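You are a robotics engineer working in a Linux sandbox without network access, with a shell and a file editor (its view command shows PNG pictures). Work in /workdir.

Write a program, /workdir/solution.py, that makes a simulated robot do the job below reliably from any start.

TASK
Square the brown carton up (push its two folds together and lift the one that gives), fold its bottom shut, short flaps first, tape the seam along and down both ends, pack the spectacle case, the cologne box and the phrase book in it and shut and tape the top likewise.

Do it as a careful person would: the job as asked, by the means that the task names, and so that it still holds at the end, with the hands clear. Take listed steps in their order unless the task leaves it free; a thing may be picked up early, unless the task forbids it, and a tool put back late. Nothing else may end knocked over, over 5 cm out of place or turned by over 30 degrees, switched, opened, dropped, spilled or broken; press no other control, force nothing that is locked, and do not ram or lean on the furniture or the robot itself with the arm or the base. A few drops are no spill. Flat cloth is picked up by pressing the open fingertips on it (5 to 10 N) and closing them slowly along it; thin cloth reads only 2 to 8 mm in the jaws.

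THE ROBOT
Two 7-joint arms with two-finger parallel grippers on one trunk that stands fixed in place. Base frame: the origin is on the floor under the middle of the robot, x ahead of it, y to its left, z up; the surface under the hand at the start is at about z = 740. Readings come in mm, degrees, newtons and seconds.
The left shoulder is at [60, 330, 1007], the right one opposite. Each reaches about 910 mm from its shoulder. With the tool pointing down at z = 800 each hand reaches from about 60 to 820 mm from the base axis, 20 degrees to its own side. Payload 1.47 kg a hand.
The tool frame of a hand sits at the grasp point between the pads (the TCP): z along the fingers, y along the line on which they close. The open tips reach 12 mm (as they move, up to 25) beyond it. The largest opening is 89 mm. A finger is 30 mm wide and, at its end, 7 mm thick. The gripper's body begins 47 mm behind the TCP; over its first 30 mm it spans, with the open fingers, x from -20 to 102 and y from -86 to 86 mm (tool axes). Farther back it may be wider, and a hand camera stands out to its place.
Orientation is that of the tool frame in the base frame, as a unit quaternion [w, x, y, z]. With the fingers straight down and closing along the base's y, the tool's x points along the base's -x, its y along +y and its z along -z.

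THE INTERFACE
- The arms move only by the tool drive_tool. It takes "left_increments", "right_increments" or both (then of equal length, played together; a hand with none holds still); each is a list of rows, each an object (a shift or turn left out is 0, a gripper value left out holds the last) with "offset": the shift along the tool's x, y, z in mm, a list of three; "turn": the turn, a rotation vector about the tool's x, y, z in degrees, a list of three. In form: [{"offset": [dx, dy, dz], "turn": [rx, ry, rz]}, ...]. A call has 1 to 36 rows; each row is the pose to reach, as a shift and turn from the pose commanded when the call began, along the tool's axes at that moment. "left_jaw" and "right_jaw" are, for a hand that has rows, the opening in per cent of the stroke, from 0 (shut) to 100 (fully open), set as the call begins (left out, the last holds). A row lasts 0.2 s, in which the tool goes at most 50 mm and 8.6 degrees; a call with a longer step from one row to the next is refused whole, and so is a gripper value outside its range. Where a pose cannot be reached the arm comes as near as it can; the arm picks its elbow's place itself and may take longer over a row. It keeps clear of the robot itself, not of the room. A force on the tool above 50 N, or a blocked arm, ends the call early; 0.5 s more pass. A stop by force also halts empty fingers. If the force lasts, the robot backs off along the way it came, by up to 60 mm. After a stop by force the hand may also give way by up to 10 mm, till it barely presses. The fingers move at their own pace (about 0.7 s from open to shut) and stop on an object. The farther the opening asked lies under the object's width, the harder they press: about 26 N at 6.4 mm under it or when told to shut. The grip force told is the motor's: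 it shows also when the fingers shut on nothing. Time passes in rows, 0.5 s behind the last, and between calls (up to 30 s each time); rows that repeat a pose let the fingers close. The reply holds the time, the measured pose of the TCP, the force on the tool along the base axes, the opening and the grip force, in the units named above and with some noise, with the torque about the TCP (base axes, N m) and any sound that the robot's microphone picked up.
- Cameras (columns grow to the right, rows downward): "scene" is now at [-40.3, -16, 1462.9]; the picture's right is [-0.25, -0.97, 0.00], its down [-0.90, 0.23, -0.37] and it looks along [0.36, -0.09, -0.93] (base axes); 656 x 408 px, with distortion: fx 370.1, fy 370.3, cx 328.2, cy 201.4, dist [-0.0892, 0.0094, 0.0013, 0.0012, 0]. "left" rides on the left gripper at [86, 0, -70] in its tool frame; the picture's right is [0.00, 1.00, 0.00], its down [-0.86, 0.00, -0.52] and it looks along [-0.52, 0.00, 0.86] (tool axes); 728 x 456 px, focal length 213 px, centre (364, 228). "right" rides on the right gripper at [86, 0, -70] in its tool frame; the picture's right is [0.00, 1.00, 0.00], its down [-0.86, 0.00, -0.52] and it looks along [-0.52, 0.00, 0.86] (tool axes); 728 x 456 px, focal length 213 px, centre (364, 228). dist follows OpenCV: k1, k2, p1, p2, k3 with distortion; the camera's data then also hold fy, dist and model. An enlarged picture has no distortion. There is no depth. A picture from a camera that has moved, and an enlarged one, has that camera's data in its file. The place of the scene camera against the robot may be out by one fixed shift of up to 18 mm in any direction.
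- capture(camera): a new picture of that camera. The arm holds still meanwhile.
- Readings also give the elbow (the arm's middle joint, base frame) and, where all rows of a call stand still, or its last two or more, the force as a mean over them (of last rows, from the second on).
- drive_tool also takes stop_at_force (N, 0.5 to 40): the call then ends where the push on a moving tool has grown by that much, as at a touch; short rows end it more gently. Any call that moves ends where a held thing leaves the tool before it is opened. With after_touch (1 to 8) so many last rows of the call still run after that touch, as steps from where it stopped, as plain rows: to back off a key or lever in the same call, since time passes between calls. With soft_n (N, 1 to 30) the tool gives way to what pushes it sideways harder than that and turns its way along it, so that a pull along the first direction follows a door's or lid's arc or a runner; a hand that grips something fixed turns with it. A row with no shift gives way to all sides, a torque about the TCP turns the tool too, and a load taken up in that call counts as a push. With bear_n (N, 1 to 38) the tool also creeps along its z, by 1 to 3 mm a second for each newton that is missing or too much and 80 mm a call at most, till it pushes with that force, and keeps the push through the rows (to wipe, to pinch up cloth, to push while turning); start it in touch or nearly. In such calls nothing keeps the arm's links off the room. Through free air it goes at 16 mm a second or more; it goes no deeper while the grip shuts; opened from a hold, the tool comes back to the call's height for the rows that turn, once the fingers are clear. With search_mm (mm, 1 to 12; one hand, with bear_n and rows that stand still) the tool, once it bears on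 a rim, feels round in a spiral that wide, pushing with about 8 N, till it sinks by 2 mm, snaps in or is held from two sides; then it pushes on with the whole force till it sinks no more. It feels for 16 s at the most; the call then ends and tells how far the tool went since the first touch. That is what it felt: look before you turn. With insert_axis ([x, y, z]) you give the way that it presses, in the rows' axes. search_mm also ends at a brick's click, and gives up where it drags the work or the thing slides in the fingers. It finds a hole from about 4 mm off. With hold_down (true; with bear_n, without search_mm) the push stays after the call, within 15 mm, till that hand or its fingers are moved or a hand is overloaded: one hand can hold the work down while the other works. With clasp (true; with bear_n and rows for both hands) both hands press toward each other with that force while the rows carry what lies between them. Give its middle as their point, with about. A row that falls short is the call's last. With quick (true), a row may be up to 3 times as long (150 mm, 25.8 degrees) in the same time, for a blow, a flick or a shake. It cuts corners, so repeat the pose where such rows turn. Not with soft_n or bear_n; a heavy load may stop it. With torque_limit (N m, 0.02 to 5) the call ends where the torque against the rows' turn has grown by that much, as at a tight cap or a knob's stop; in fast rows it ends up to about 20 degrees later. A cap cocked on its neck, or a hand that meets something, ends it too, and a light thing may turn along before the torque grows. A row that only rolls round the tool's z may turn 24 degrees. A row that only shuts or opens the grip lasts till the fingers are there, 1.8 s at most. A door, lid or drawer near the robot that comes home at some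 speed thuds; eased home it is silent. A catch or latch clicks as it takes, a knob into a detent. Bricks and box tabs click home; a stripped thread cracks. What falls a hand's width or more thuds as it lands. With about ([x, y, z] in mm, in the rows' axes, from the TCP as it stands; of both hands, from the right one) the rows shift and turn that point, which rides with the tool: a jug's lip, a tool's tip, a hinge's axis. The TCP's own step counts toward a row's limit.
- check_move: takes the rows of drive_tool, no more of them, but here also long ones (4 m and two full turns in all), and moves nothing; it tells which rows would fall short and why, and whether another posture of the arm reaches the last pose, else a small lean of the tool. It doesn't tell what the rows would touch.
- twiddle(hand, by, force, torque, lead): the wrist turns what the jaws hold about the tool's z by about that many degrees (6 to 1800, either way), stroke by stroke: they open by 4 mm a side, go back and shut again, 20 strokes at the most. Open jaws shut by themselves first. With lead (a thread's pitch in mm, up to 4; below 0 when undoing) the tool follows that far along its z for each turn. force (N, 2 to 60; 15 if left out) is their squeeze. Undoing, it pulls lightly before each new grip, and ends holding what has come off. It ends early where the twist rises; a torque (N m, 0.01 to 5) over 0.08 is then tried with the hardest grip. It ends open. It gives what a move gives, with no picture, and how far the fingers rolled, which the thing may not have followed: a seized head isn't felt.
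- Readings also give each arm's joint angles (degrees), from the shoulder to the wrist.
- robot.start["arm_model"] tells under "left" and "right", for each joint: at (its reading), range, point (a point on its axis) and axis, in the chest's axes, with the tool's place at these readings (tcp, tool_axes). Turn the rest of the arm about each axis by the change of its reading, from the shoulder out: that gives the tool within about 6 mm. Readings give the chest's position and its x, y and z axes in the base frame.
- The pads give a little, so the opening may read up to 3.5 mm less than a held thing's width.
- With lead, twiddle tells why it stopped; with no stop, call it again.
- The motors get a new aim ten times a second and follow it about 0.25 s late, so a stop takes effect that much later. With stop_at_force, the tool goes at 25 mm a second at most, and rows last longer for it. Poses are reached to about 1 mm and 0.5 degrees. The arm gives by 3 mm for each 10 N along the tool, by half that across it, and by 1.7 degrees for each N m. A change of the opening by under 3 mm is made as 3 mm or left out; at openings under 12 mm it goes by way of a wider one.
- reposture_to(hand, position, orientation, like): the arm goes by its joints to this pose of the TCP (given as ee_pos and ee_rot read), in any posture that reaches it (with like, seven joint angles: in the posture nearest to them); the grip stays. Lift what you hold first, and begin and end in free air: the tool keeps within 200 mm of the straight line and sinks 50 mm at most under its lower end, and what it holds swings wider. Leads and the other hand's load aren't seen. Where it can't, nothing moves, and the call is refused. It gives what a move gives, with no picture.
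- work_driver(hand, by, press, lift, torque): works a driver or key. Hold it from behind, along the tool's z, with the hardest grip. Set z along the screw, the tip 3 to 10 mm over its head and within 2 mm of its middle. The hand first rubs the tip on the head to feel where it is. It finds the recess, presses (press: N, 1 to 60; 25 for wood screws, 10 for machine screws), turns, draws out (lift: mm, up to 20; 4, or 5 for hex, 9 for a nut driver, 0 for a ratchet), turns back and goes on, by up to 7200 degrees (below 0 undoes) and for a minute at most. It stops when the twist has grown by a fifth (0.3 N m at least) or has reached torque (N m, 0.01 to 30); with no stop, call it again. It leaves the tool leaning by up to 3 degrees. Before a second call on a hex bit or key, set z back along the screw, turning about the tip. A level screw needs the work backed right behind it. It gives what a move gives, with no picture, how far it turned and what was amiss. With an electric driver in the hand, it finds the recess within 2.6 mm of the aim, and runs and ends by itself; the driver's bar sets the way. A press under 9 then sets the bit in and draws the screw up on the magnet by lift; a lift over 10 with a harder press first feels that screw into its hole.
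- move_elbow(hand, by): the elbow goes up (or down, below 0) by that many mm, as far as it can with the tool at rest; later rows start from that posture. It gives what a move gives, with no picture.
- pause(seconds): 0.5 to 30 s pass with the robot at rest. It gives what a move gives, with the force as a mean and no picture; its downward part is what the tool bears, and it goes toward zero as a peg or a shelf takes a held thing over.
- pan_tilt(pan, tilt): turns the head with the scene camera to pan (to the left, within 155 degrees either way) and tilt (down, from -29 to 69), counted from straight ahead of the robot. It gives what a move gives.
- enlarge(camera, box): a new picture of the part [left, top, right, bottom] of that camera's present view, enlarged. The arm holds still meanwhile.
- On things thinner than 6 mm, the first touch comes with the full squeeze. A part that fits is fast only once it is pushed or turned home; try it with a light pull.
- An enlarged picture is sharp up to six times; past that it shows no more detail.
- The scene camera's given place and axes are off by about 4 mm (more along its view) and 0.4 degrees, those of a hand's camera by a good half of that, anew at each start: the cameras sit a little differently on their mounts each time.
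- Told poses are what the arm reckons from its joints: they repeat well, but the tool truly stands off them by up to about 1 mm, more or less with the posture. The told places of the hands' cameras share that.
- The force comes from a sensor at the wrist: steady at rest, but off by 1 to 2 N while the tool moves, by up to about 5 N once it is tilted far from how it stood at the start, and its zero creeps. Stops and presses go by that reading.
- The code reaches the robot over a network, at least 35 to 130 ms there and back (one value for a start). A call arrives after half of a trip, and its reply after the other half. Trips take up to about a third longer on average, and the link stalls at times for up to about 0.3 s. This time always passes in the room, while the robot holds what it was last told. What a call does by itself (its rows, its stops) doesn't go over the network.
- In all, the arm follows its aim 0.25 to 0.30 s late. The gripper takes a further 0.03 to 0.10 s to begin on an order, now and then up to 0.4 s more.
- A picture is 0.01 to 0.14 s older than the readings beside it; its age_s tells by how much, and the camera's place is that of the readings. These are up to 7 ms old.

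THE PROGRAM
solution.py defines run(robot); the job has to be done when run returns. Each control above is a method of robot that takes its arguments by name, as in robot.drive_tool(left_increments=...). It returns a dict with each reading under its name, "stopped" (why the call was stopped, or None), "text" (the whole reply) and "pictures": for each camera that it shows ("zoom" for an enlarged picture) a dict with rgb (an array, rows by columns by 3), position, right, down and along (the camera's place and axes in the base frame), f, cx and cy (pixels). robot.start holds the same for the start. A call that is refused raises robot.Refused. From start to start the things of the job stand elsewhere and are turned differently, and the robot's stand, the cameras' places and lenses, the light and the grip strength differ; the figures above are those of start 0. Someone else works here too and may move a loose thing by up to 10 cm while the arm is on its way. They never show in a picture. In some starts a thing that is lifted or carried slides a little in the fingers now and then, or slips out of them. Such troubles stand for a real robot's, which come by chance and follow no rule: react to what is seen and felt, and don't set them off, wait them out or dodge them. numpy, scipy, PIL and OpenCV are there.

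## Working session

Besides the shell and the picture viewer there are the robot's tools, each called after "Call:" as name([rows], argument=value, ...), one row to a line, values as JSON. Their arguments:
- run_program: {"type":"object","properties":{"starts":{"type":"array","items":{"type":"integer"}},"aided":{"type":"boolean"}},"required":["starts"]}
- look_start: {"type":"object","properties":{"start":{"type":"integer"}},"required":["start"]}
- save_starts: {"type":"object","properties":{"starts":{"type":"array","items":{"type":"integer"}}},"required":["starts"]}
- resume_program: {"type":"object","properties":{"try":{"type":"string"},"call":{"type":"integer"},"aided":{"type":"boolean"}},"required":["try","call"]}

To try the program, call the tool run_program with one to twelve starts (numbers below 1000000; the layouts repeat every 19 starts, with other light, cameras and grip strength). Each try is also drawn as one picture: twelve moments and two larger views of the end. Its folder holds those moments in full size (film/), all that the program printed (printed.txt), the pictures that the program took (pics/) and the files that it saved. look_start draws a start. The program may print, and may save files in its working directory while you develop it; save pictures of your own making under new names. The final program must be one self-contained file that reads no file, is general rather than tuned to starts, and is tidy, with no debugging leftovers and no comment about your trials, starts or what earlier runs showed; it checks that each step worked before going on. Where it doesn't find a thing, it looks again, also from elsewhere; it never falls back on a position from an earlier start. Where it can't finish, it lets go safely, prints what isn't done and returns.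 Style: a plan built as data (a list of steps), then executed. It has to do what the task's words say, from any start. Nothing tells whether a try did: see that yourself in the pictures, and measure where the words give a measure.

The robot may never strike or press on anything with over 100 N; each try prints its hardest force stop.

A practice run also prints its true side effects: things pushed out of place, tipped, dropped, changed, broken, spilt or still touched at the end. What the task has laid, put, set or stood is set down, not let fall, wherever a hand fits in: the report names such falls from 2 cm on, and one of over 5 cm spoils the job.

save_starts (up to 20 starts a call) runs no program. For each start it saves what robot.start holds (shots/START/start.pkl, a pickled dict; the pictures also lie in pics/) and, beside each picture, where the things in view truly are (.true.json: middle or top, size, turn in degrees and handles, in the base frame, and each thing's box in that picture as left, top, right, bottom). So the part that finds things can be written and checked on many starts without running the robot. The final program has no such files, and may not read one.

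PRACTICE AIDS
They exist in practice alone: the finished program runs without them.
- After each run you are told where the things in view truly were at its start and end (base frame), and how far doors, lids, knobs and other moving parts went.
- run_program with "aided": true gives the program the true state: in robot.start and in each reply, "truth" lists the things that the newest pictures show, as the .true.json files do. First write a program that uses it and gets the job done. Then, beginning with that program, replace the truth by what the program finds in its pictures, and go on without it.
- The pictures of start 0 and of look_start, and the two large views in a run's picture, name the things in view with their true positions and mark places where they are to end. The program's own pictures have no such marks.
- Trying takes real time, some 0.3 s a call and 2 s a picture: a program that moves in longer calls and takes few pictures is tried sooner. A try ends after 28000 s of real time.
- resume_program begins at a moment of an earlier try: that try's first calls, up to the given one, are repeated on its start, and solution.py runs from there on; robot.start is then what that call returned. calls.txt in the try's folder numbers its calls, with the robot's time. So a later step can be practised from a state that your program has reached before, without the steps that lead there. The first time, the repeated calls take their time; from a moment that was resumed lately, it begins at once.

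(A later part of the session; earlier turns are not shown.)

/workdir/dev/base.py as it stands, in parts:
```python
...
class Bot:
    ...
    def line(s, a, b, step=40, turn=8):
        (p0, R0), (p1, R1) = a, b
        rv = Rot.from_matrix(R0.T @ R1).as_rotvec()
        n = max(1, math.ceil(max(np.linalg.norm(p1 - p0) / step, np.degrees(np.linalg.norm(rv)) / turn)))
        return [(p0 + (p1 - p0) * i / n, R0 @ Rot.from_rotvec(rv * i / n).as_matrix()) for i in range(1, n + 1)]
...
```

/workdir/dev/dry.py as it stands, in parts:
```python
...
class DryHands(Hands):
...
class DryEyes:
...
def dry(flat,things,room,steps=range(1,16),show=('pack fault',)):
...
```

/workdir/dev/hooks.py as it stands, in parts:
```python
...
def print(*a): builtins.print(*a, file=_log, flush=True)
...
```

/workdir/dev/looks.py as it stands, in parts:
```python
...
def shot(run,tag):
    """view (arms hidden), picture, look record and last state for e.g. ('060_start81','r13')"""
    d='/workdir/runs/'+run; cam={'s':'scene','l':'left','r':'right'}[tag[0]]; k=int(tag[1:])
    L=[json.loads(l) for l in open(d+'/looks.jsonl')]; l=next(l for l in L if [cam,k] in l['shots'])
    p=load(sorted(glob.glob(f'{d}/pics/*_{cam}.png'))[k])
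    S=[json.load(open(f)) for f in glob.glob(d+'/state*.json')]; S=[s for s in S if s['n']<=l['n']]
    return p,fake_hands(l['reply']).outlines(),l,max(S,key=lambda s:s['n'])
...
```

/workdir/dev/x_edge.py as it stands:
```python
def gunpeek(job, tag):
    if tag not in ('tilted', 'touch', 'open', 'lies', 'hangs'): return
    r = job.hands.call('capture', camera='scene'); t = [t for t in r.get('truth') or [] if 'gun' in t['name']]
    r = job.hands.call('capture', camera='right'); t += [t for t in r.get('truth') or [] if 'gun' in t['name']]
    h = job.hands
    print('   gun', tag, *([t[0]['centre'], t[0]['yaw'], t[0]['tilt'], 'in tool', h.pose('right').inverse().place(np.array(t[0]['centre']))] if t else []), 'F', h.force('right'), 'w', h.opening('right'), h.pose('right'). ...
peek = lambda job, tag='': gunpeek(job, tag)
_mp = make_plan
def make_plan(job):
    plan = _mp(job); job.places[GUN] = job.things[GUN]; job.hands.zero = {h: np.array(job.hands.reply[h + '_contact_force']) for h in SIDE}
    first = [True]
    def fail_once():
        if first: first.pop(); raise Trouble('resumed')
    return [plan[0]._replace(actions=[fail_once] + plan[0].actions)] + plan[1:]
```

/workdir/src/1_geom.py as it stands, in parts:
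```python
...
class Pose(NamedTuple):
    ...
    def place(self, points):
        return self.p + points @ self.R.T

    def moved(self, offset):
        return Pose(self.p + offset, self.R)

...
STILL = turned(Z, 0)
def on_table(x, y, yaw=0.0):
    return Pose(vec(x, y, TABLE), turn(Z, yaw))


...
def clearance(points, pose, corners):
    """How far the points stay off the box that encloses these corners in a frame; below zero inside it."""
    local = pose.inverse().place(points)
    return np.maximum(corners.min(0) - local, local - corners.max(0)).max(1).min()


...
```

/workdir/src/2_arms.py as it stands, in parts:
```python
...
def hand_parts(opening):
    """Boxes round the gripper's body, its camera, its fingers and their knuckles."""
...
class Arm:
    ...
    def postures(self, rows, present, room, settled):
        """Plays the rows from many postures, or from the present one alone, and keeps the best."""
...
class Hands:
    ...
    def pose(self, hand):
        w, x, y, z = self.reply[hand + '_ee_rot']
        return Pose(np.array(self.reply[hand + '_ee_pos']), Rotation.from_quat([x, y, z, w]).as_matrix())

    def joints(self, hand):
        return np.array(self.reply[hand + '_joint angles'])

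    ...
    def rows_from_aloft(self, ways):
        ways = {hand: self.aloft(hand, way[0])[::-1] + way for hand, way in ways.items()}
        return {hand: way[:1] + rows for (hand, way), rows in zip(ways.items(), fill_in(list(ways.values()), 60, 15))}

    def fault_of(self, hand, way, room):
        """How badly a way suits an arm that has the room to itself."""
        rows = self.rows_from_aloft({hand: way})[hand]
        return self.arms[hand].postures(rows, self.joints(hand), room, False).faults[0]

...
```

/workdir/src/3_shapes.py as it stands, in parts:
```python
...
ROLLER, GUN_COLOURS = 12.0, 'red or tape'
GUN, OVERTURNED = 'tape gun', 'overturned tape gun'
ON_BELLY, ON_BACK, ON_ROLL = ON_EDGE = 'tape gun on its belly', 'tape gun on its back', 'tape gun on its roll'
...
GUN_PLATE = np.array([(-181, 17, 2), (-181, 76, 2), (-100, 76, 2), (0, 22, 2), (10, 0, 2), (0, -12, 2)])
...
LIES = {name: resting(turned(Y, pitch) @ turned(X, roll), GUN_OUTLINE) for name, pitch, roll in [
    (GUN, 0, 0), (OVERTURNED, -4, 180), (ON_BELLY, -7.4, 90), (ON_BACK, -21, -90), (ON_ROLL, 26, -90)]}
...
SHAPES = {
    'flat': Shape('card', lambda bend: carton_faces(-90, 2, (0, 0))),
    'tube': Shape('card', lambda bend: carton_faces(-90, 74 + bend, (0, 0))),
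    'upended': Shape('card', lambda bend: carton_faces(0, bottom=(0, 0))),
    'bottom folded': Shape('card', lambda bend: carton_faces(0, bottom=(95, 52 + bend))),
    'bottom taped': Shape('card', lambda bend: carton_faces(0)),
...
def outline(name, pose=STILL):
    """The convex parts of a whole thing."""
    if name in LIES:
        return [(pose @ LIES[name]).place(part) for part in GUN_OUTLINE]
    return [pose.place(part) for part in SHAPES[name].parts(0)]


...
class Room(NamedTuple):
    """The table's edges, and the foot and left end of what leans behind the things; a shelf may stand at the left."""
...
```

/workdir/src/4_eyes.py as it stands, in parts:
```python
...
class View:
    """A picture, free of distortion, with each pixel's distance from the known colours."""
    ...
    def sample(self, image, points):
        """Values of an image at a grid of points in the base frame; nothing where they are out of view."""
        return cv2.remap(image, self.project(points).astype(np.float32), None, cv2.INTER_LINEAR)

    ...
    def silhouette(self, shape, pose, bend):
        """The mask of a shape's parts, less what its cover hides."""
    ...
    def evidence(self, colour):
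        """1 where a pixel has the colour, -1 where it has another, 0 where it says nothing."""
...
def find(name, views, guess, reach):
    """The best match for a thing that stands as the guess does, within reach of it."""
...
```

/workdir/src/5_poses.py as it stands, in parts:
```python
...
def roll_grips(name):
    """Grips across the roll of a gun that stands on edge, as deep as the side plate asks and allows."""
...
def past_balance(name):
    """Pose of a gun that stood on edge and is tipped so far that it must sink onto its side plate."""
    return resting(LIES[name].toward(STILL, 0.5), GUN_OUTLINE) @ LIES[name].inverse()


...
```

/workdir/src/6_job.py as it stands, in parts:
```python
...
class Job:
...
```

```bash
cd /workdir; cat dev/dry.py | head -60; cat /tmp/t6.py 2>/dev/null | head -50
```

```text
"""kinematic dry run of the whole job: dry(flat, things, room, site) -> faults per step"""
exec(open('/workdir/dev/offline.py').read())
def peek(*a): pass
def note(*a): print(*a)
class DryHands(Hands):
    def __init__(s):
        super().__init__(FakeRobot); s.reply=dict(START); s.log=[]
        for h in SIDE: set_joints(s,h,HOME[h])
    def rank_postures(s,*a):
        r=super().rank_postures(*a); s.last=r[1].min(); return r
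    def falling_short(s,rows):
        for h,r in rows.items():
            g=np.array([a.gap(b) for a,b in zip(r,r[1:])]).sum(0); s.longest=np.maximum(getattr(s,'longest',0),g)
        return []
    def call(s,name,**k):
        if name=='reposture_to': set_joints(s,k['hand'],k['like']); s.log.append(s.last)
        return {'stopped':None}
    def play(s,rows,openings=None,**o):
        for h,ps in rows.items():
            q=s.joints(h)[None]
            for p in ps[2::3]+ps[-1:]: q,m=s.arms[h].solve(q,p,3)
            set_joints(s,h,q[0]); s.aim[h]=ps[-1]
    def check_load(s): pass
    def press(s,*a,**k): pass
    def pose(s,h): return s.aim[h] if hasattr(s,'aim') and not getattr(s,'raw',0) else Hands.pose(s,h)
    def opening(s,h): return s.load.grip.width if s.load else 50
_sj=set_joints
def set_joints(h,hand,q): h.raw=1; _sj(h,hand,q); h.raw=0
class DryEyes:
    def __init__(s,h): s.hands=h
    def look(s,c): return []
    def load_in_hand(s): return s.hands.load.grip.tool.inverse()
    def watch_load(s): return 0,0
def dry(flat,things,room,steps=range(1,16),show=('pack fault',)):
    global require,print,find,shows_tape,area_inside
    job=Job(FakeRobot); job.hands=DryHands(); job.eyes=DryEyes(job.hands); job.carton,job.things,job.room=flat,dict(things),room
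    out=[]; notes=[]
    import builtins; require=lambda *a:None; print=lambda *a:notes.append(round(float(a[1]),2)) if a[0] in show else None; find=lambda n,v,g,r:Sighting(g,0,0)
    job.is_packed=lambda n:job.things.pop(n)
    plan=make_plan(job)
    for i in steps:
        job.hands.log=[]
        for a in plan[i].actions: a()
        if plan[i].check: plan[i].check()
        out.append(round(float(max(job.hands.log or [0])),2))
    print=builtins.print
    return job.carton.p[:2],job.hands.longest,out,notes
def layout(k):
    T={t['name']:t for c in('scene','left','right') for t in json.load(open(f'/workdir/shots/{k}/pics/000_{c}.true.json'))['things']}
    st=pickle.load(open(f'/workdir/shots/{k}/start.pkl','rb')); h=fake_hands(st); V=[View(st['pictures'][c],h.outlines()) for c in('scene','left','right')]
    def thing(n):
        t=T.get({'flat':'brown carton','tape gun':'red tape gun'}.get(n,n))
        if t is None: return min((find(n,[v],on_table(450,-200),900) for v in V),key=lambda s:s.misfit).pose
        if n=='flat': return on_table(*t['centre'][:2],t['yaw']+90)@Pose(-70*Y,np.eye(3))
        if n=='tape gun': return on_table(*t['centre'][:2],t['yaw'])@Pose(vec(141.5,-50.2,0),np.eye(3))
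        return on_table(*t['centre'][:2],t['yaw']+(90 if t['size'][0]<t['size'][1] else 0))
    flat=thing('flat'); things={n:thing(n) for n in['tape gun',*ITEMS]}
    return flat,things,find_room(V[0],flat,things)
def saved(k):
    f,t,r=pickle.load(open('/workdir/dev/layouts.pkl','rb'))[k]; return on_table(*f),{n:on_table(*p) for n,p in t.items()},Room(*r)
exec(open('/workdir/dev/dry.py').read())
h=DryHands(); room=Room(210,230,640,0)
for n,l in LIES.items(): print(n,l.p,l.place(vec(-141.5,50.2,29)),l.place(vec(-232,33.8,29)))
for name in ON_EDGE:
    print(name,'past balance: lowest roll/handle/plate',[round(past_balance(name).place(LIES[name].place(p))[:,2].min()) for p in (GUN_ROLL,GUN_HANDLE,GUN_PLATE)])
    for g in roll_grips(name):
        t=past_balance(name)@g.tool
        own=np.vstack([np.linspace(a,b,12) for part in (GUN_PLATE,GUN_TAPE[1],GUN_HANDLE) for a,b in zip(part,np.roll(part,1,0))]+[gun_disc(53.5,[5,30,54])])
        own=g.tool.inverse().place(LIES[name].place(own)); F=[];G=[]
        for c in ((340,-300),(378,-250),(410,-200)):
            carton=on_table(*c); spot=on_table(c[0]+200,c[1]-420,45 if name==ON_BELLY else -10)
            down=spot@t; way=[down.moved(90*Z),down,down@STILL.moved(-70*Z)]
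            P=h.arms['right'].postures(h.rows_from_aloft({'right':way})['right'],h.joints('right'),room,False)
            G.append(clearance(P.links[0][:,4:15].reshape(-1,3),carton,np.vstack(outline('bottom folded')))-50); F.append(P.faults[0])
        print('  z,x',g.tool.R[0,2].round(1),g.tool.R[0,0].round(1),'lowest of hand',[round(t.place(hand_points(w))[:,2].min()) for w in (56,88)],'own gap',round(box_dist(own,hand_boxes(56)[8:]).min()),'fault',np.array(F),'gap',np.array(G))
```

```bash
cd /workdir; cat > /tmp/t7.py <<'E'
exec(open('/workdir/dev/dry.py').read())
import builtins
job=Job(FakeRobot); job.hands=h=DryHands(); job.eyes=DryEyes(h); job.room=Room(210,230,640,0); job.carton=on_table(378,-250); job.shape='bottom folded'; job.things={}
for name in ON_EDGE:
    print(name)
    for g in roll_grips(name):
        out=[]
        for yaw in (-90,-60,-35,-10,20,45,70,100,130,160,-170,-140,-115):
            spot=on_table(578,-670,yaw)
            down=spot@past_balance(name)@g.tool; way=[down.moved(90*Z),down,down@STILL.moved(-70*Z)]
            out.append(h.fault_of('right',way,job.room))
        print('  z,x',g.tool.R[0,2].round(1),g.tool.R[0,0].round(1),np.array(out).round(1))
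E
python3 /tmp/t7.py
```

```text
tape gun on its belly
  z,x 0.4 0.9 [ 31.8   0.1   0.1   0.1   0.2   0.2   0.3   0.3  44.6  82.4 116.4 109.   78. ]
  z,x 0.4 -0.9 [ 32.9   0.2   0.1   0.3   0.3   0.2   0.2   0.2  43.6  85.1 112.1 107.8  76.8]
  z,x -0.1 1.0 [61.8 16.6  0.1  0.1  0.1  0.1  0.2  0.3  0.4 19.4 56.4 70.6 74. ]
  z,x -0.1 -1.0 [61.9 16.6  0.3  0.4  0.3  0.3  0.2  0.2  0.2 17.1 54.2 67.5 75.3]
tape gun on its back
  z,x 0.6 0.8 [ 0.3  0.1  0.1  0.1  0.2 41.2 79.7 99.3 87.1 56.9 14.1  0.3  0.3]
  z,x 0.6 -0.8 [  0.1   0.2   0.2   0.2   0.2  41.2  83.3 100.9  84.8  56.8  12.9   0.1   0.1]
  z,x 0.1 1.0 [ 0.1  0.1  0.1  0.2 20.4 45.5 53.6 42.2 19.   0.6  0.3  0.2  0.2]
  z,x 0.1 -1.0 [ 0.3  0.3  0.3  0.2 20.3 46.2 52.6 41.6 18.7  0.1  0.1  0.1  0.2]
tape gun on its roll
  z,x -0.2 1.0 [ 0.1  0.1  0.1  0.1 19.5 52.6 65.5 66.2 43.6  3.   0.4  0.3  0.2]
  z,x -0.2 -1.0 [ 0.2  0.2  0.3  0.2 19.6 52.7 65.6 64.1 42.1  1.6  0.1  0.1  0.1]
  z,x -0.7 0.8 [ 0.2  0.2  0.2 24.6 51.8 54.2 34.9  9.1  0.2  0.5  0.3  0.2  0.2]
  z,x -0.7 -0.8 [ 0.3  0.3  0.5 25.8 52.2 53.8 35.1 10.2  0.1  0.1  0.1  0.2  0.3]
```

```bash
cd /workdir; cat > /tmp/t7.py <<'E'
exec(open('/workdir/dev/dry.py').read())
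h=DryHands(); room=Room(210,230,640,0)
for name in ON_EDGE[1:]:
  for yaw in (-10,-35,-45):
    print(name,yaw)
    for g in roll_grips(name)[::2]:
        t=past_balance(name)@g.tool; F=[];G=[];H=[]
        for c in ((340,-300),(378,-250),(410,-200)):
            carton=on_table(*c); spot=on_table(c[0]+200,c[1]-420,yaw)
            down=spot@t; way=[down.moved(90*Z),down,down@STILL.moved(-70*Z)]
            P=h.arms['right'].postures(h.rows_from_aloft({'right':way})['right'],h.joints('right'),room,False)
            G.append(clearance(P.links[0][:,4:15].reshape(-1,3),carton,np.vstack(outline('bottom folded')))-50); F.append(P.faults[0])
            H.append(clearance(np.vstack(outline(GUN,spot)),carton,np.vstack(outline('bottom folded'))))
        print('  z',down.R[:,2].round(2),'fault',np.array(F).round(1),'gap',np.array(G).round(),'gun',np.round(H),'lowest',[round(t.place(np.vstack(hand_parts(w)))[:,2].min()) for w in (56,88)])
E
python3 /tmp/t7.py
```

```text
tape gun on its back -10
  z [ 0.5  0.6 -0.6] fault [0.1 0.1 0.1] gap [152. 162. 167.] gun [176. 176. 176.] lowest [37, 32]
  z [ 0.   0.7 -0.7] fault [0.2 0.2 0.1] gap [137. 156. 170.] gun [176. 176. 176.] lowest [43, 39]
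tape gun on its back -35
  z [ 0.7  0.3 -0.6] fault [0.1 0.1 0.1] gap [104. 109. 120.] gun [103. 103. 103.] lowest [37, 32]
  z [ 0.3  0.6 -0.7] fault [0.1 0.1 0.1] gap [139. 150. 162.] gun [103. 103. 103.] lowest [43, 39]
tape gun on its back -45
  z [ 0.8  0.2 -0.6] fault [0.1 0.1 0.1] gap [ 99. 100. 105.] gun [69. 69. 69.] lowest [37, 32]
  z [ 0.4  0.6 -0.7] fault [0.1 0.1 0.1] gap [138. 140. 141.] gun [69. 69. 69.] lowest [43, 39]
tape gun on its roll -10
  z [ 0.2  0.7 -0.7] fault [0.2 0.1 0.1] gap [147. 165. 181.] gun [176. 176. 176.] lowest [42, 38]
  z [-0.3  0.7 -0.6] fault [36.  24.6 21.7] gap [ 81. 100. 157.] gun [176. 176. 176.] lowest [36, 31]
tape gun on its roll -35
  z [ 0.4  0.6 -0.7] fault [0.1 0.1 0.1] gap [140. 143. 152.] gun [103. 103. 103.] lowest [42, 38]
  z [-0.   0.8 -0.6] fault [0.9 0.2 0.2] gap [115. 127. 143.] gun [103. 103. 103.] lowest [36, 31]
tape gun on its roll -45
  z [ 0.5  0.5 -0.7] fault [0.1 0.1 0.1] gap [138. 143. 148.] gun [69. 69. 69.] lowest [42, 38]
  z [ 0.1  0.8 -0.6] fault [0.2 0.2 0.2] gap [123. 141. 152.] gun [69. 69. 69.] lowest [36, 31]
```

```bash
cd /workdir; dev/do <<'E'
sub(J,"45 if name == ON_BELLY else -10)","45 if name == ON_BELLY else -33)")
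E
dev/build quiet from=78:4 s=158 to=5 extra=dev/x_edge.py
```

```text
resume 078_start158 142
```

Call:
resume_program(try="080_start158", call=161, aided=true)

```text
start 158: the program ran to its end; ended at 644 s after 199 calls; force stops 0; side effects: none; picture: runs/083_start158/film.png
truly, at the start (base frame, mm): brown carton middle [523.0, -201.0, 742.0], turned -89.0 degrees; spectacle case middle [407.0, 57.0, 757.0], turned 166.0 degrees; brown carton inside top [481.0, -201.0, 813.0], turned -89.0 degrees; cologne box middle [552.0, 103.0, 758.0], turned 152.0 degrees; phrase book middle [676.0, -10.0, 753.0], turned 25.0 degrees; brown carton back bottom flap middle [441.0, -342.0, 751.0], turned to 0.0 degrees (shut 90.0, open 0.0); brown carton front bottom flap middle [440.0, -202.0, 742.0], turned to 0.0 degrees (shut 90.0, open 0.0); brown carton left bottom flap middle [443.0, -167.0, 748.0], turned to 0.0 degrees (shut 90.0, open 0.0); brown carton back wall middle [525.0, -341.0, 751.0], turned to 178.0 degrees (shut 90.0, open 0.0); brown carton left wall middle [523.0, -166.0, 748.0], turned to 2.0 degrees (shut 90.0, open 0.0); brown carton back top flap middle [609.0, -340.0, 751.0], turned to 0.0 degrees (shut 90.0, open 0.0); brown carton front top flap middle [607.0, -200.0, 742.0], turned to 0.0 degrees (shut 90.0, open 0.0); brown carton left top flap middle [603.0, -165.0, 748.0], turned to 0.0 degrees (shut 90.0, open 0.0); grey paperback book middle [830.0, 320.0, 1055.0], turned -84.0 degrees
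truly, at the end (base frame, mm): brown carton middle [322.0, -248.0, 859.0], turned -92.0 degrees; spectacle case middle [407.0, 57.0, 757.0], turned 166.0 degrees; brown carton inside top [394.0, -250.0, 901.0], turned -92.0 degrees; cologne box middle [552.0, 103.0, 758.0], turned 152.0 degrees; phrase book middle [676.0, -10.0, 753.0], turned 25.0 degrees; brown carton right bottom flap middle [393.0, -325.0, 899.0], turned to 96.4 degrees (shut 90.0, open 0.0); brown carton left bottom flap middle [394.0, -182.0, 899.0], turned to 96.9 degrees (shut 90.0, open 0.0); brown carton right wall middle [391.0, -360.0, 859.0], turned to 87.2 degrees (shut 90.0, open 0.0); brown carton left wall middle [397.0, -147.0, 859.0], turned to 87.2 degrees (shut 90.0, open 0.0); brown carton back bottom flap middle [430.0, -258.0, 907.0], turned to 90.5 degrees (shut 90.0, open 0.0); brown carton front bottom flap middle [358.0, -249.0, 907.0], turned to 90.5 degrees (shut 90.0, open 0.0); brown carton back wall middle [465.0, -259.0, 859.0], turned to 92.8 degrees (shut 90.0, open 0.0); brown carton right top flap middle [391.0, -360.0, 779.0], turned to 0.0 degrees (shut 90.0, open 0.0); brown carton left top flap middle [397.0, -147.0, 779.0], turned to 0.0 degrees (shut 90.0, open 0.0); brown carton back top flap middle [465.0, -259.0, 775.0], turned to 0.8 degrees (shut 90.0, open 0.0); brown carton front top flap middle [323.0, -248.0, 775.0], turned to 0.8 degrees (shut 90.0, open 0.0)
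truly, parts that move: brown carton back bottom flap turns from 90 (shut) to 0 (open) degrees: 0 at the start, 0 to 90.5 on the way, 90.5 at the end; brown carton front bottom flap turns from 90 (shut) to 0 (open) degrees: 0 at the start, 0 to 90.5 on the way, 90.5 at the end; brown carton left bottom flap turns from 90 (shut) to 0 (open) degrees: 0 at the start, 0 to 96.9 on the way, 96.9 at the end; brown carton back wall turns from 90 (shut) to 0 (open) degrees: 178 at the start, 92.8 to 178 on the way, 92.8 at the end; brown carton left wall turns from 90 (shut) to 0 (open) degrees: 2 at the start, 2 to 87.2 on the way, 87.2 at the end; brown carton back top flap turns from 90 (shut) to 0 (open) degrees: 0 at the start, 0 to 2 on the way, 0.8 at the end; brown carton front top flap turns from 90 (shut) to 0 (open) degrees: 0 at the start, -1.2 to 1.2 on the way, 0.8 at the end; brown carton left top flap turns from 90 (shut) to 0 (open) degrees: 0 at the start, 0 to 0 on the way, 0 at the end
```

```bash
cd /workdir; cut -c1-200 runs/083*/log.txt | head -90
```

```text
== 4 tape the bottom call 142 t 304
Could not tape the bottom: resumed.
   144 r q [-42 -38  -5 123  -3  95 -46] fault 0.11
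   see bottom folded [s] at [ 401.2 -248.2] -1.4 bend 5 misfit 0.03 moved 7
   see spectacle case [s] at [413.9  61.3] -14.1 bend 0 misfit 0.05 moved 0 err [6.9 4.3] -0.1
   see cologne box [s] at [562.9 109.3] 62.2 bend 1 misfit 0.02 moved 0 err [10.9  6.3] 0.2
   see phrase book [s] at [678.1  -7.4] -64.2 bend 0 misfit 0.02 moved 2 err [2.1 2.6] 0.8
   see tape gun [s] at [1218.  -807.7] 135.5 bend -0 misfit 1.00 moved 572 err [1025.8 -420.6] -43.5
   see overturned tape gun [s] at [ 611.7 -979.9] -68.2 bend 0 misfit 0.43 moved 396
   see tape gun on its belly [s] at [ 440.7 -744.1] 87.7 bend -2 misfit 0.27 moved 291
   see tape gun on its back [s] at [ 487.8 -720.5] 99.5 bend 4 misfit 0.23 moved 239
   see tape gun on its roll [s] at [ 515.9 -739.1] 82.2 bend 15 misfit 0.19 moved 227
   see tape gun [s] at [ 645.8 -583.1] 143.1 bend 0 misfit 1.00 moved 44 err [ 470.7 -186.2] -35.9
   see overturned tape gun [s] at [ 479.7 -967. ] -150.2 bend 4 misfit 0.26 moved 429
   see tape gun on its belly [s] at [ 457.2 -770.9] 89.1 bend -0 misfit 0.29 moved 293
   see tape gun on its back [s] at [ 531.  -741.8] 86.9 bend 0 misfit 0.12 moved 218
   see tape gun on its roll [s] at [ 623.  -805.8] 26.7 bend -0 misfit 0.15 moved 224
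   see tape gun [s] at [ 443.6 -459.1] -76.8 bend 0 misfit 1.00 moved 279 err [202.2 212.1] 14.2
   see overturned tape gun [s] at [ 367.7 -838. ] 153.1 bend 6 misfit 0.06 moved 405
   see tape gun on its belly [s] at [ 247.6 -872.1] -173.0 bend 16 misfit 0.20 moved 523
   see tape gun on its back [s] at [ 473.  -718.3] 125.3 bend 5 misfit 0.07 moved 250
   see tape gun on its roll [s] at [ 502.3 -920.9] -66.8 bend -0 misfit 0.03 moved 378
   see tape gun [s] at [ 721.9 -846.6] -45.6 bend -0 misfit 1.00 moved 257 err [ 400.7 -188.4] -44.6
   see overturned tape gun [s] at [ 632.7 -954.9] -64.5 bend -0 misfit 0.44 moved 367
   see tape gun on its belly [s] at [ 451.2 -729.9] 83.7 bend 13 misfit 0.24 moved 275
   see tape gun on its back [s] at [ 486.3 -694.1] 105.5 bend 2 misfit 0.20 moved 227
   see tape gun on its roll [s] at [ 517.1 -713.8] 86.5 bend 7 misfit 0.16 moved 211
   158 l q [ 43  -7   3 107 -23  60  54] fault 0.14
   see tape gun [l] at [ 551.3 -896.4] -85.2 bend 7 misfit 1.00 moved 334 err [ 331.5 -229.2] 5.8
   see overturned tape gun [l] at [  703.6 -1089.3] -49.2 bend -0 misfit 1.00 moved 498 err [ 308.6 -837.8] -47.2
   see tape gun on its belly [l] at [  743.6 -1166.6] -83.6 bend -0 misfit 1.00 moved 577 err [ 348.6 -915.1] -81.6
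   see tape gun on its back [l] at [  768.  -1217.3] -91.1 bend -0 misfit 1.00 moved 631 err [ 373.  -965.8] -89.1
   see tape gun on its roll [l] at [  663.1 -1020.3] -61.7 bend -0 misfit 1.00 moved 429 err [ 268.1 -768.8] -59.7
   163 r q [-28 -30   4 128  16  55 -30] fault 0.06
   166 >> heard: thud
   see tape gun [r] at [ 603.2 -537.3] 24.0 bend 0 misfit 0.03 moved 101 err [4.5 0.1] -0.0
   see overturned tape gun [r] at [ 443.  -405.2] 59.6 bend 8 misfit 0.43 moved 309 err [  48.  -153.7] 61.6
   see tape gun on its belly [r] at [ 490.6 -475.7] 37.1 bend -2 misfit 0.33 moved 230 err [  95.6 -224.2] 39.1
   see tape gun on its back [r] at [ 522.  -522.1] 38.0 bend 3 misfit 0.22 moved 181 err [ 127.  -270.6] 40.0
   see tape gun on its roll [r] at [ 518.1 -527.2] 39.5 bend -8 misfit 0.34 moved 182 err [ 123.1 -275.7] 41.5
   168 l q [ 36 -13  -3 113  29  65 113] fault 0.07
   169 r q [-38  -9   0 103  26 105  55] fault 0.10
   see bottom taped [lr] at [ 394.  -247.1] 0.2 bend -0 misfit 0.06 moved 7 err [-1.   4.4] 2.2
   tape left [  1   0   0   0   0   0 -12  -1   3]
   176 l q [-42 -38  -5 123  -3  95 -46] fault 0.17
   180 r q [-47 -19  -8 121  43  73 -90] fault 0.65
   see tape gun [r] at [ 601.5 -534.6] 24.7 bend 1 misfit 0.02 moved 3 err [3.  0.9] 0.7
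   inhand tape gun [-1.1  0.5  1.1] 0.6 misfit 0.03 true centre [ 35.  -17.2  38.9]
   193 r q [-26 -17   4  94   1 103 -20] fault 0.12
   194 l q [ 42 -48  13 157   0  12  12] fault 0.20
   see bottom folded [lr] at [ 398.2 -253. ] -1.3 bend 2 misfit 0.04 moved 6 err [ 3.2 -1.5] 0.7
   inhand tape gun [-0.4  0.3 -1.9] -2.8 misfit 0.04 true centre [ 33.9 -16.7  40.1]
   223 >> heard: rip, rip
lift -1
   233 >> heard: rip, rip, rip, rip, rip, rip
   248 >> heard: rip, rip
   253 r q [-64  15  11  69  41  92 -86] fault 0.62
   256 >> heard: thud
   256 >> stopped in row 7 (right hand): the held thing left the tool; the commanded pose is now the measured one
   at ['put_back:1498', 'enter:1113', 'move:404', 'play:362', 'check_load:392'] call 256
Could not tape the bottom: the tape gun slipped out of the fingers.
   258 l q [-42 -38  -5 123  -3  95 -46] fault 0.13
   262 r q [-60 -38   5 123   3  95 -55] fault 0.09
   see bottom folded [s] at [ 400.3 -250.1] -2.2 bend 25 misfit 0.03 moved 4
   see spectacle case [s] at [414.5  62.1] -14.0 bend -0 misfit 0.05 moved 1 err [7.5 5.1] -0.0
   see cologne box [s] at [563.1 109. ] 62.1 bend 0 misfit 0.02 moved 0 err [11.1  6. ] 0.1
   see phrase book [s] at [676.8  -7.9] -64.2 bend 0 misfit 0.02 moved 1 err [0.8 2.1] 0.8
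   see tape gun [s] at [ 554.2 -588.8] 101.6 bend 6 misfit 0.66 moved 135
   see overturned tape gun [s] at [ 405.6 -647.8] 120.9 bend 0 misfit 0.03 moved 289
   see tape gun on its belly [s] at [ 697.1 -696.3] -15.3 bend -0 misfit 0.57 moved 105
   see tape gun on its back [s] at [ 480.9 -584.6] 127.3 bend 15 misfit 0.39 moved 208
   see tape gun on its roll [s] at [ 510.1 -810.6] -69.3 bend 3 misfit 0.46 moved 282
pack fault 6.454028846398239
   270 r q [-52  -5  -2 105  32  61 -65] fault 0.07
   see overturned tape gun [r] at [ 401.2 -650. ] 122.2 bend 2 misfit 0.28 moved 5
   see overturned tape gun [r] at [ 400.4 -651. ] 122.4 bend 3 misfit 0.27 moved 1
   see overturned tape gun [r] at [ 400.2 -650.8] 122.4 bend 3 misfit 0.27 moved 0
   see overturned tape gun [r] at [ 400.1 -650.6] 122.4 bend 2 misfit 0.28 moved 0
   at ['recover:1700', 'retrieve_gun:1686', 'lay_out:1627', 'choose_grip:1428', 'draw_clear:1450', 'reach_for:1465', 'aim_at:1459', 'home_in:1172'] call 281
Could not tape the bottom: no steady sight of "overturned tape gun".
   283 r q [-49 -38  -1 123   0  94 -50] fault 0.07
   see bottom folded [s] at [ 400.3 -249.7] -2.1 bend 25 misfit 0.03 moved 0
   see spectacle case [s] at [414.8  62.2] -14.0 bend 0 misfit 0.05 moved 0 err [7.8 5.2] 0.0
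   see cologne box [s] at [563.1 109. ] 62.1 bend 0 misfit 0.02 moved 0 err [11.1  6. ] 0.1
   see phrase book [s] at [677.6  -8.5] -65.0 bend -0 misfit 0.02 moved 1 err [1.6 1.5] 0.0
   see tape gun [s] at [ 556.8 -593.8] 101.3 bend 0 misfit 0.66 moved 132
   see overturned tape gun [s] at [ 405.6 -648. ] 121.0 bend 1 misfit 0.03 moved 289
   see tape gun on its belly [s] at [ 694.2 -690.8] -14.3 bend -0 misfit 0.57 moved 99
   see tape gun on its back [s] at [ 476.  -579.6] 128.5 bend 0 misfit 0.40 moved 213
   see tape gun on its roll [s] at [ 510.9 -810.8] -69.2 bend 5 misfit 0.46 moved 282
```

View /workdir/runs/083_start158/film.png

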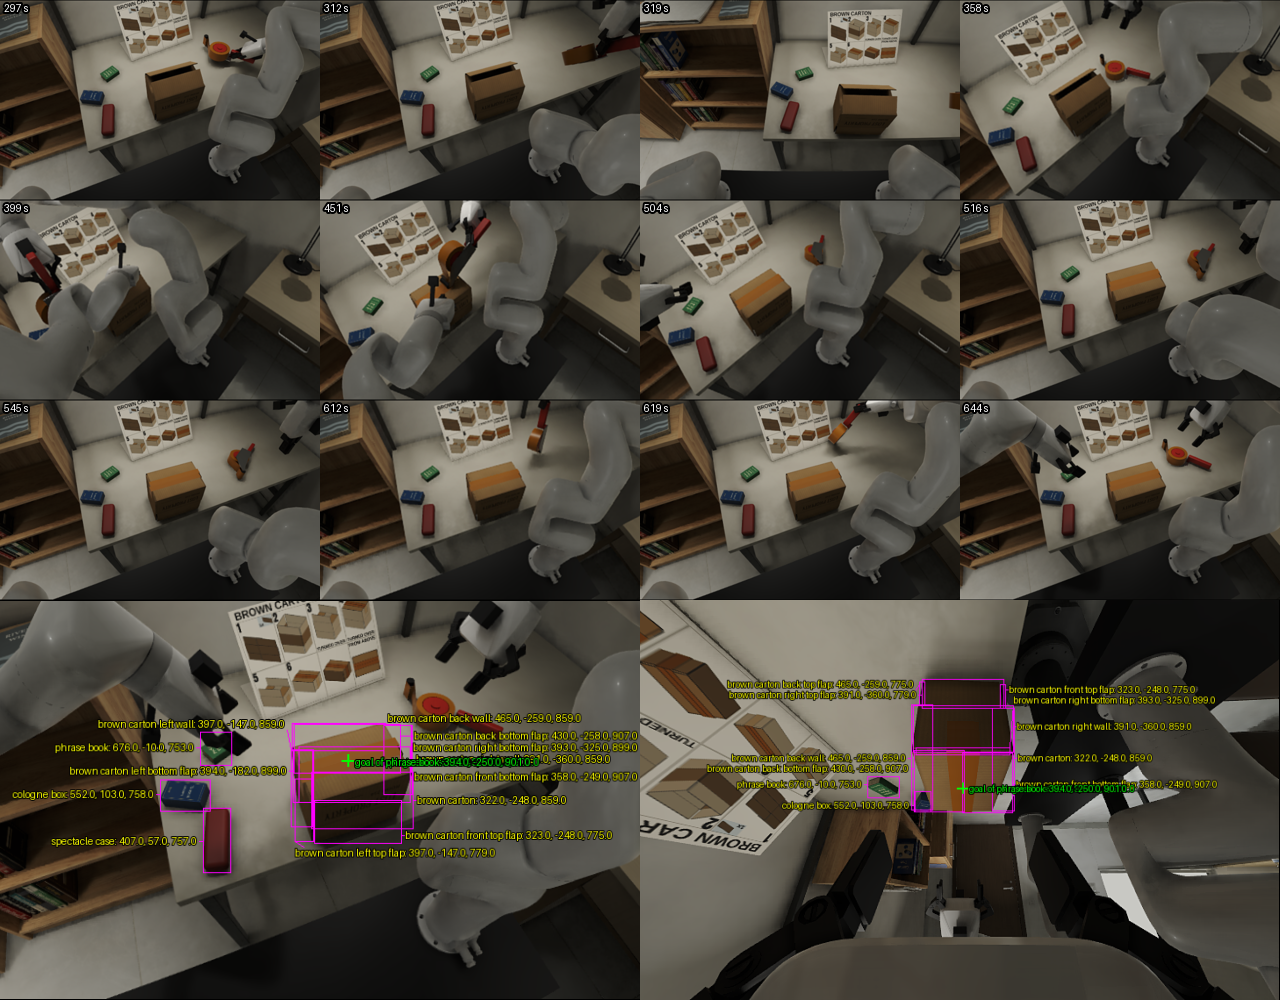

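```bash
cd /workdir; cut -c1-200 runs/083*/log.txt | tail -n +91 | grep -v "gun on its"; grep -n '"overturned' runs/083*/looks.jsonl | grep '"right"' | cut -c1-80; cat dev/looks.py | head -40; ls runs/083*/pics | grep right | head -30
```

```text
pack fault 6.386915665487179
   291 r q [-41  17   3  67  -1  95 -38] fault 0.07
   see overturned tape gun [r] at [ 399.7 -648.2] 122.3 bend -1 misfit 0.07 moved 6
   see overturned tape gun [r] at [ 323.6 -588.1] 122.4 bend 8 misfit 0.07 moved 4 err [ -69.9 -334.6] 124.4
pack fault 0.057107279806016716
   311 r q [-42  16  -4  68   1  94  11] fault 0.06
   see overturned tape gun [r] at [ 324.8 -588.1] 121.5 bend 0 misfit 0.05 moved 1
   gun hangs [674.0, -540.0, 925.0] 34.0 65 in tool [-84.6 -17.7 122. ] F [-0.2  2.3 -2.2] w 21.9 [ 632.7 -589.5 1059.9]
   gun touch [675.0, -539.0, 896.0] 34.0 65 in tool [-84.1 -17.4 120.6] F [-0.4  1.7 -2.2] w 21.9 [ 633.3 -588.6 1029.1]
   gun lies [544.0, -632.0, 772.0] 35.0 4 in tool [124.4 -17.2  21.7] F [-1.8  0.2  6.6] w 21.9 [ 452.1 -717.5  793.8]
   335 l q [ 30 -12   1 112  30  66 111] fault 0.17
   336 r q [-36 -10  -2 104  25 105  55] fault 0.12
   see bottom taped [lr] at [ 392.6 -250.2] -0.5 bend -0 misfit 0.06 moved 8 err [-1.4  3.3] 1.5
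   tape left [105 105 104 104 103 104 105  84  80]
   tape right [104 105 105 105 105 106 105  62  51]
31:{"shots": [["right", 1]], "n": 167, "load": null, "reply": {"left_ee_pos": [4
47:{"shots": [["right", 7]], "n": 274, "load": null, "reply": {"left_ee_pos": [2
48:{"shots": [["right", 8]], "n": 276, "load": null, "reply": {"left_ee_pos": [2
49:{"shots": [["right", 9]], "n": 278, "load": null, "reply": {"left_ee_pos": [2
50:{"shots": [["right", 10]], "n": 280, "load": null, "reply": {"left_ee_pos": [
60:{"shots": [["right", 11]], "n": 295, "load": null, "reply": {"left_ee_pos": [
61:{"shots": [["right", 12]], "n": 308, "load": null, "reply": {"left_ee_pos": [
62:{"shots": [["right", 13]], "n": 315, "load": null, "reply": {"left_ee_pos": [
exec(open('/workdir/dev/offline.py').read())
def shot(run,tag):
    """view (arms hidden), picture, look record and last state for e.g. ('060_start81','r13')"""
    d='/workdir/runs/'+run; cam={'s':'scene','l':'left','r':'right'}[tag[0]]; k=int(tag[1:])
    L=[json.loads(l) for l in open(d+'/looks.jsonl')]; l=next(l for l in L if [cam,k] in l['shots'])
    p=load(sorted(glob.glob(f'{d}/pics/*_{cam}.png'))[k])
    S=[json.load(open(f)) for f in glob.glob(d+'/state*.json')]; S=[s for s in S if s['n']<=l['n']]
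    return p,fake_hands(l['reply']).outlines(),l,max(S,key=lambda s:s['n'])
GUNSHOTS=[('060_start81',t) for t in 's8 r13 r15 r18 r19'.split()]+[('060_start83',t) for t in 's22 s25 r45'.split()]+[('060_start84','r14')]+[('060_start85',t) for t in 's22 r35 s23 r37'.split()]+[('060_start86',t) for t in 's23 r41 s25'.split()]
219_right.json
219_right.png
226_right.json
226_right.png
237_right.json
237_right.png
242_right.json
242_right.png
255_right.json
255_right.png
271_right.json
271_right.png
333_right.json
333_right.png
335_right.json
335_right.png
337_right.json
337_right.png
339_right.json
339_right.png
355_right.json
355_right.png
369_right.json
369_right.png
376_right.json
376_right.png
386_right.json
386_right.png
389_right.json
389_right.png
```

```bash
cd /workdir; python3 - <<'E'
from PIL import Image
a=Image.open('runs/083_start158/pics/335_right.png'); b=Image.open('runs/083_start158/pics/355_right.png')
im=Image.new('RGB',(1456,456)); im.paste(a,(0,0)); im.paste(b,(728,0)); im.save('/tmp/s.png')
E
```

```text
(no output)
```

View /tmp/s.png

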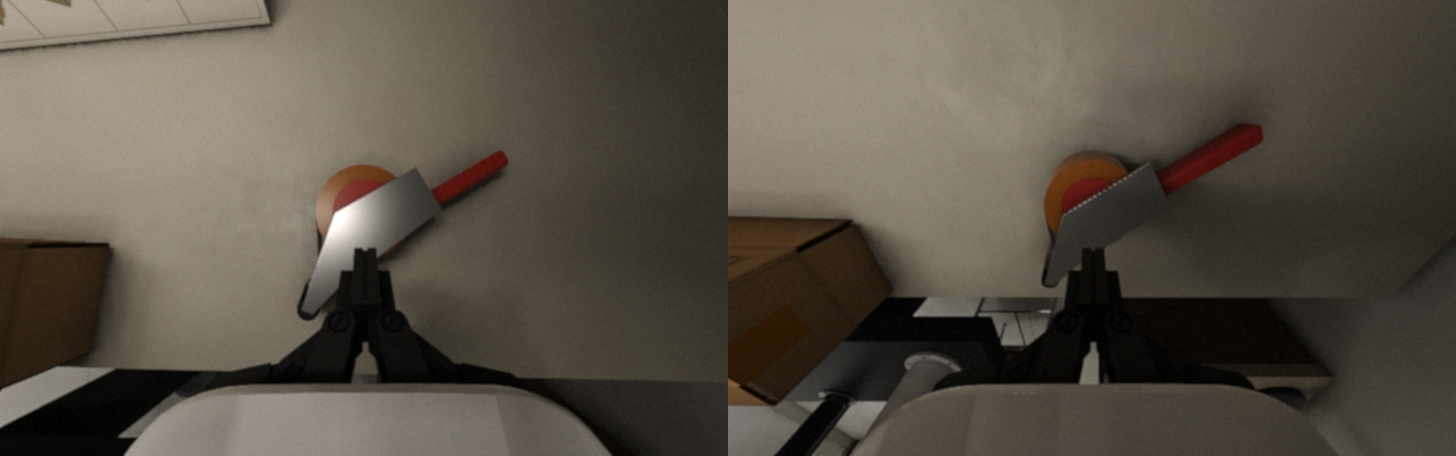

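```bash
cd /workdir; cat > /tmp/t8.py <<'E'
exec(open('/workdir/dev/looks.py').read())
ims=[]
for tag in ('r8','r11'):
    p,hid,l,st=shot('083_start158',tag); v=View(p,hid); g=on_table(*l['guess'])
    s=find(OVERTURNED,[v],g,140); print(s.misfit,s.pose.p,s.pose.yaw,s.bend)
    e=v.evidence(GUN_COLOURS); m=v.silhouette(SHAPES[OVERTURNED],s.pose,0)
    im=np.dstack([np.clip(-e,0,1),np.clip(e,0,1),0*e])*200; c,_=cv2.findContours(m,cv2.RETR_LIST,cv2.CHAIN_APPROX_NONE); im=np.ascontiguousarray(im.astype(np.uint8)); cv2.drawContours(im,c,-1,(255,255,255),1)
    rgb=np.asarray(p['rgb'],np.uint8)
    ims.append(np.vstack([cv2.resize(x[110:330,280:550],None,fx=2.4,fy=2.4,interpolation=cv2.INTER_NEAREST) for x in (rgb,im)]))
from PIL import Image
Image.fromarray(np.hstack(ims)).save('/tmp/s.png')
E
python3 /tmp/t8.py
```

```text
0.27089577523190533 [ 401.8 -650.   740. ] 121.84384376082693 0.31668542446498726
0.08911463086678416 [ 322.4 -589.1  740. ] 122.92447088484225 6.71216252367212
```

View /tmp/s.png

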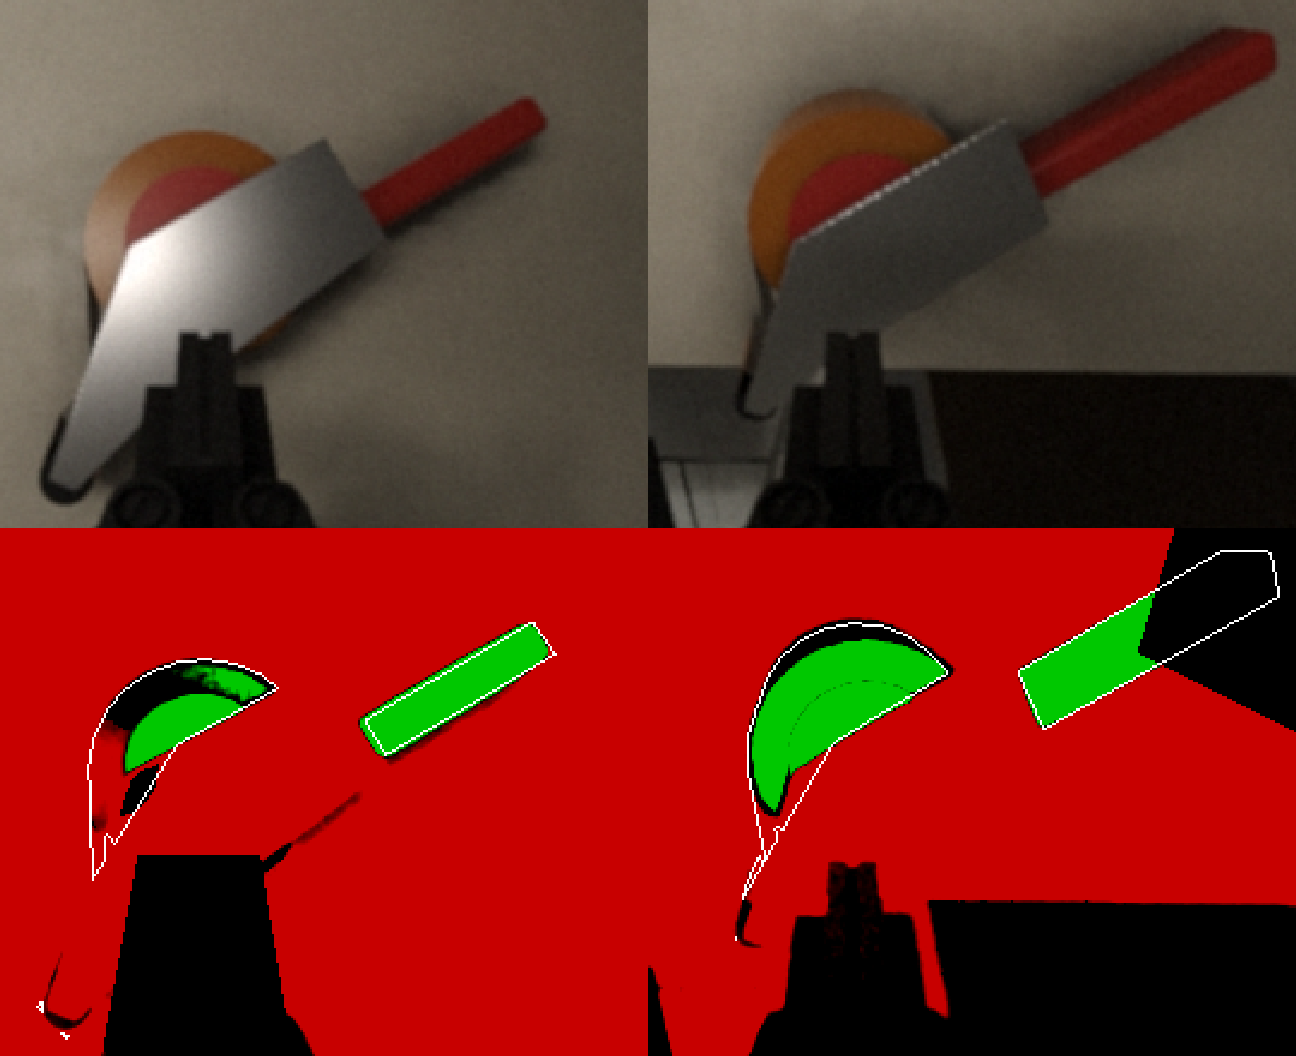

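```bash
cd /workdir; cat > /tmp/t8.py <<'E'
exec(open('/workdir/dev/looks.py').read())
ims=[]
for tag in ('r8','r11','r13'):
    p,hid,l,st=shot('083_start158',tag); v=View(p,hid); g=on_table(*l['guess'])
    s=find(OVERTURNED,[v],g,140); print(s.misfit,s.pose.p,s.pose.yaw,s.bend)
    F=s.pose@LIES[OVERTURNED]; us=np.arange(-310,40,0.5); vs=np.arange(130,-40,-0.5)
    G=np.stack(np.broadcast_arrays(us[None,:],vs[:,None],2.),2)
    im=v.sample(np.asarray(p['rgb'],np.uint8),F.place(G)); im=np.clip(im*1.6,0,255).astype(np.uint8)
    P=lambda u,w:(int((u+310)*2),int((130-w)*2))
    for u in range(-300,40,50): cv2.line(im,P(u,130),P(u,-40),(0,90,0),1); cv2.putText(im,str(u),P(u,120),0,.4,(255,255,0))
    for w in range(0,130,50): cv2.line(im,P(-310,w),P(40,w),(0,90,0),1)
    cv2.polylines(im,[np.array([P(*q[:2]) for q in GUN_PLATE])],True,(0,255,255),1)
    ims.append(im)
from PIL import Image
Image.fromarray(np.vstack(ims)).save('/tmp/s.png')
E
python3 /tmp/t8.py
```

```text
0.27089577523190533 [ 401.8 -650.   740. ] 121.84384376082693 0.31668542446498726
0.08911463086678416 [ 322.4 -589.1  740. ] 122.92447088484225 6.71216252367212
1.0 [ 511.1 -856.7  740. ] -77.64767281290446 0.0
```

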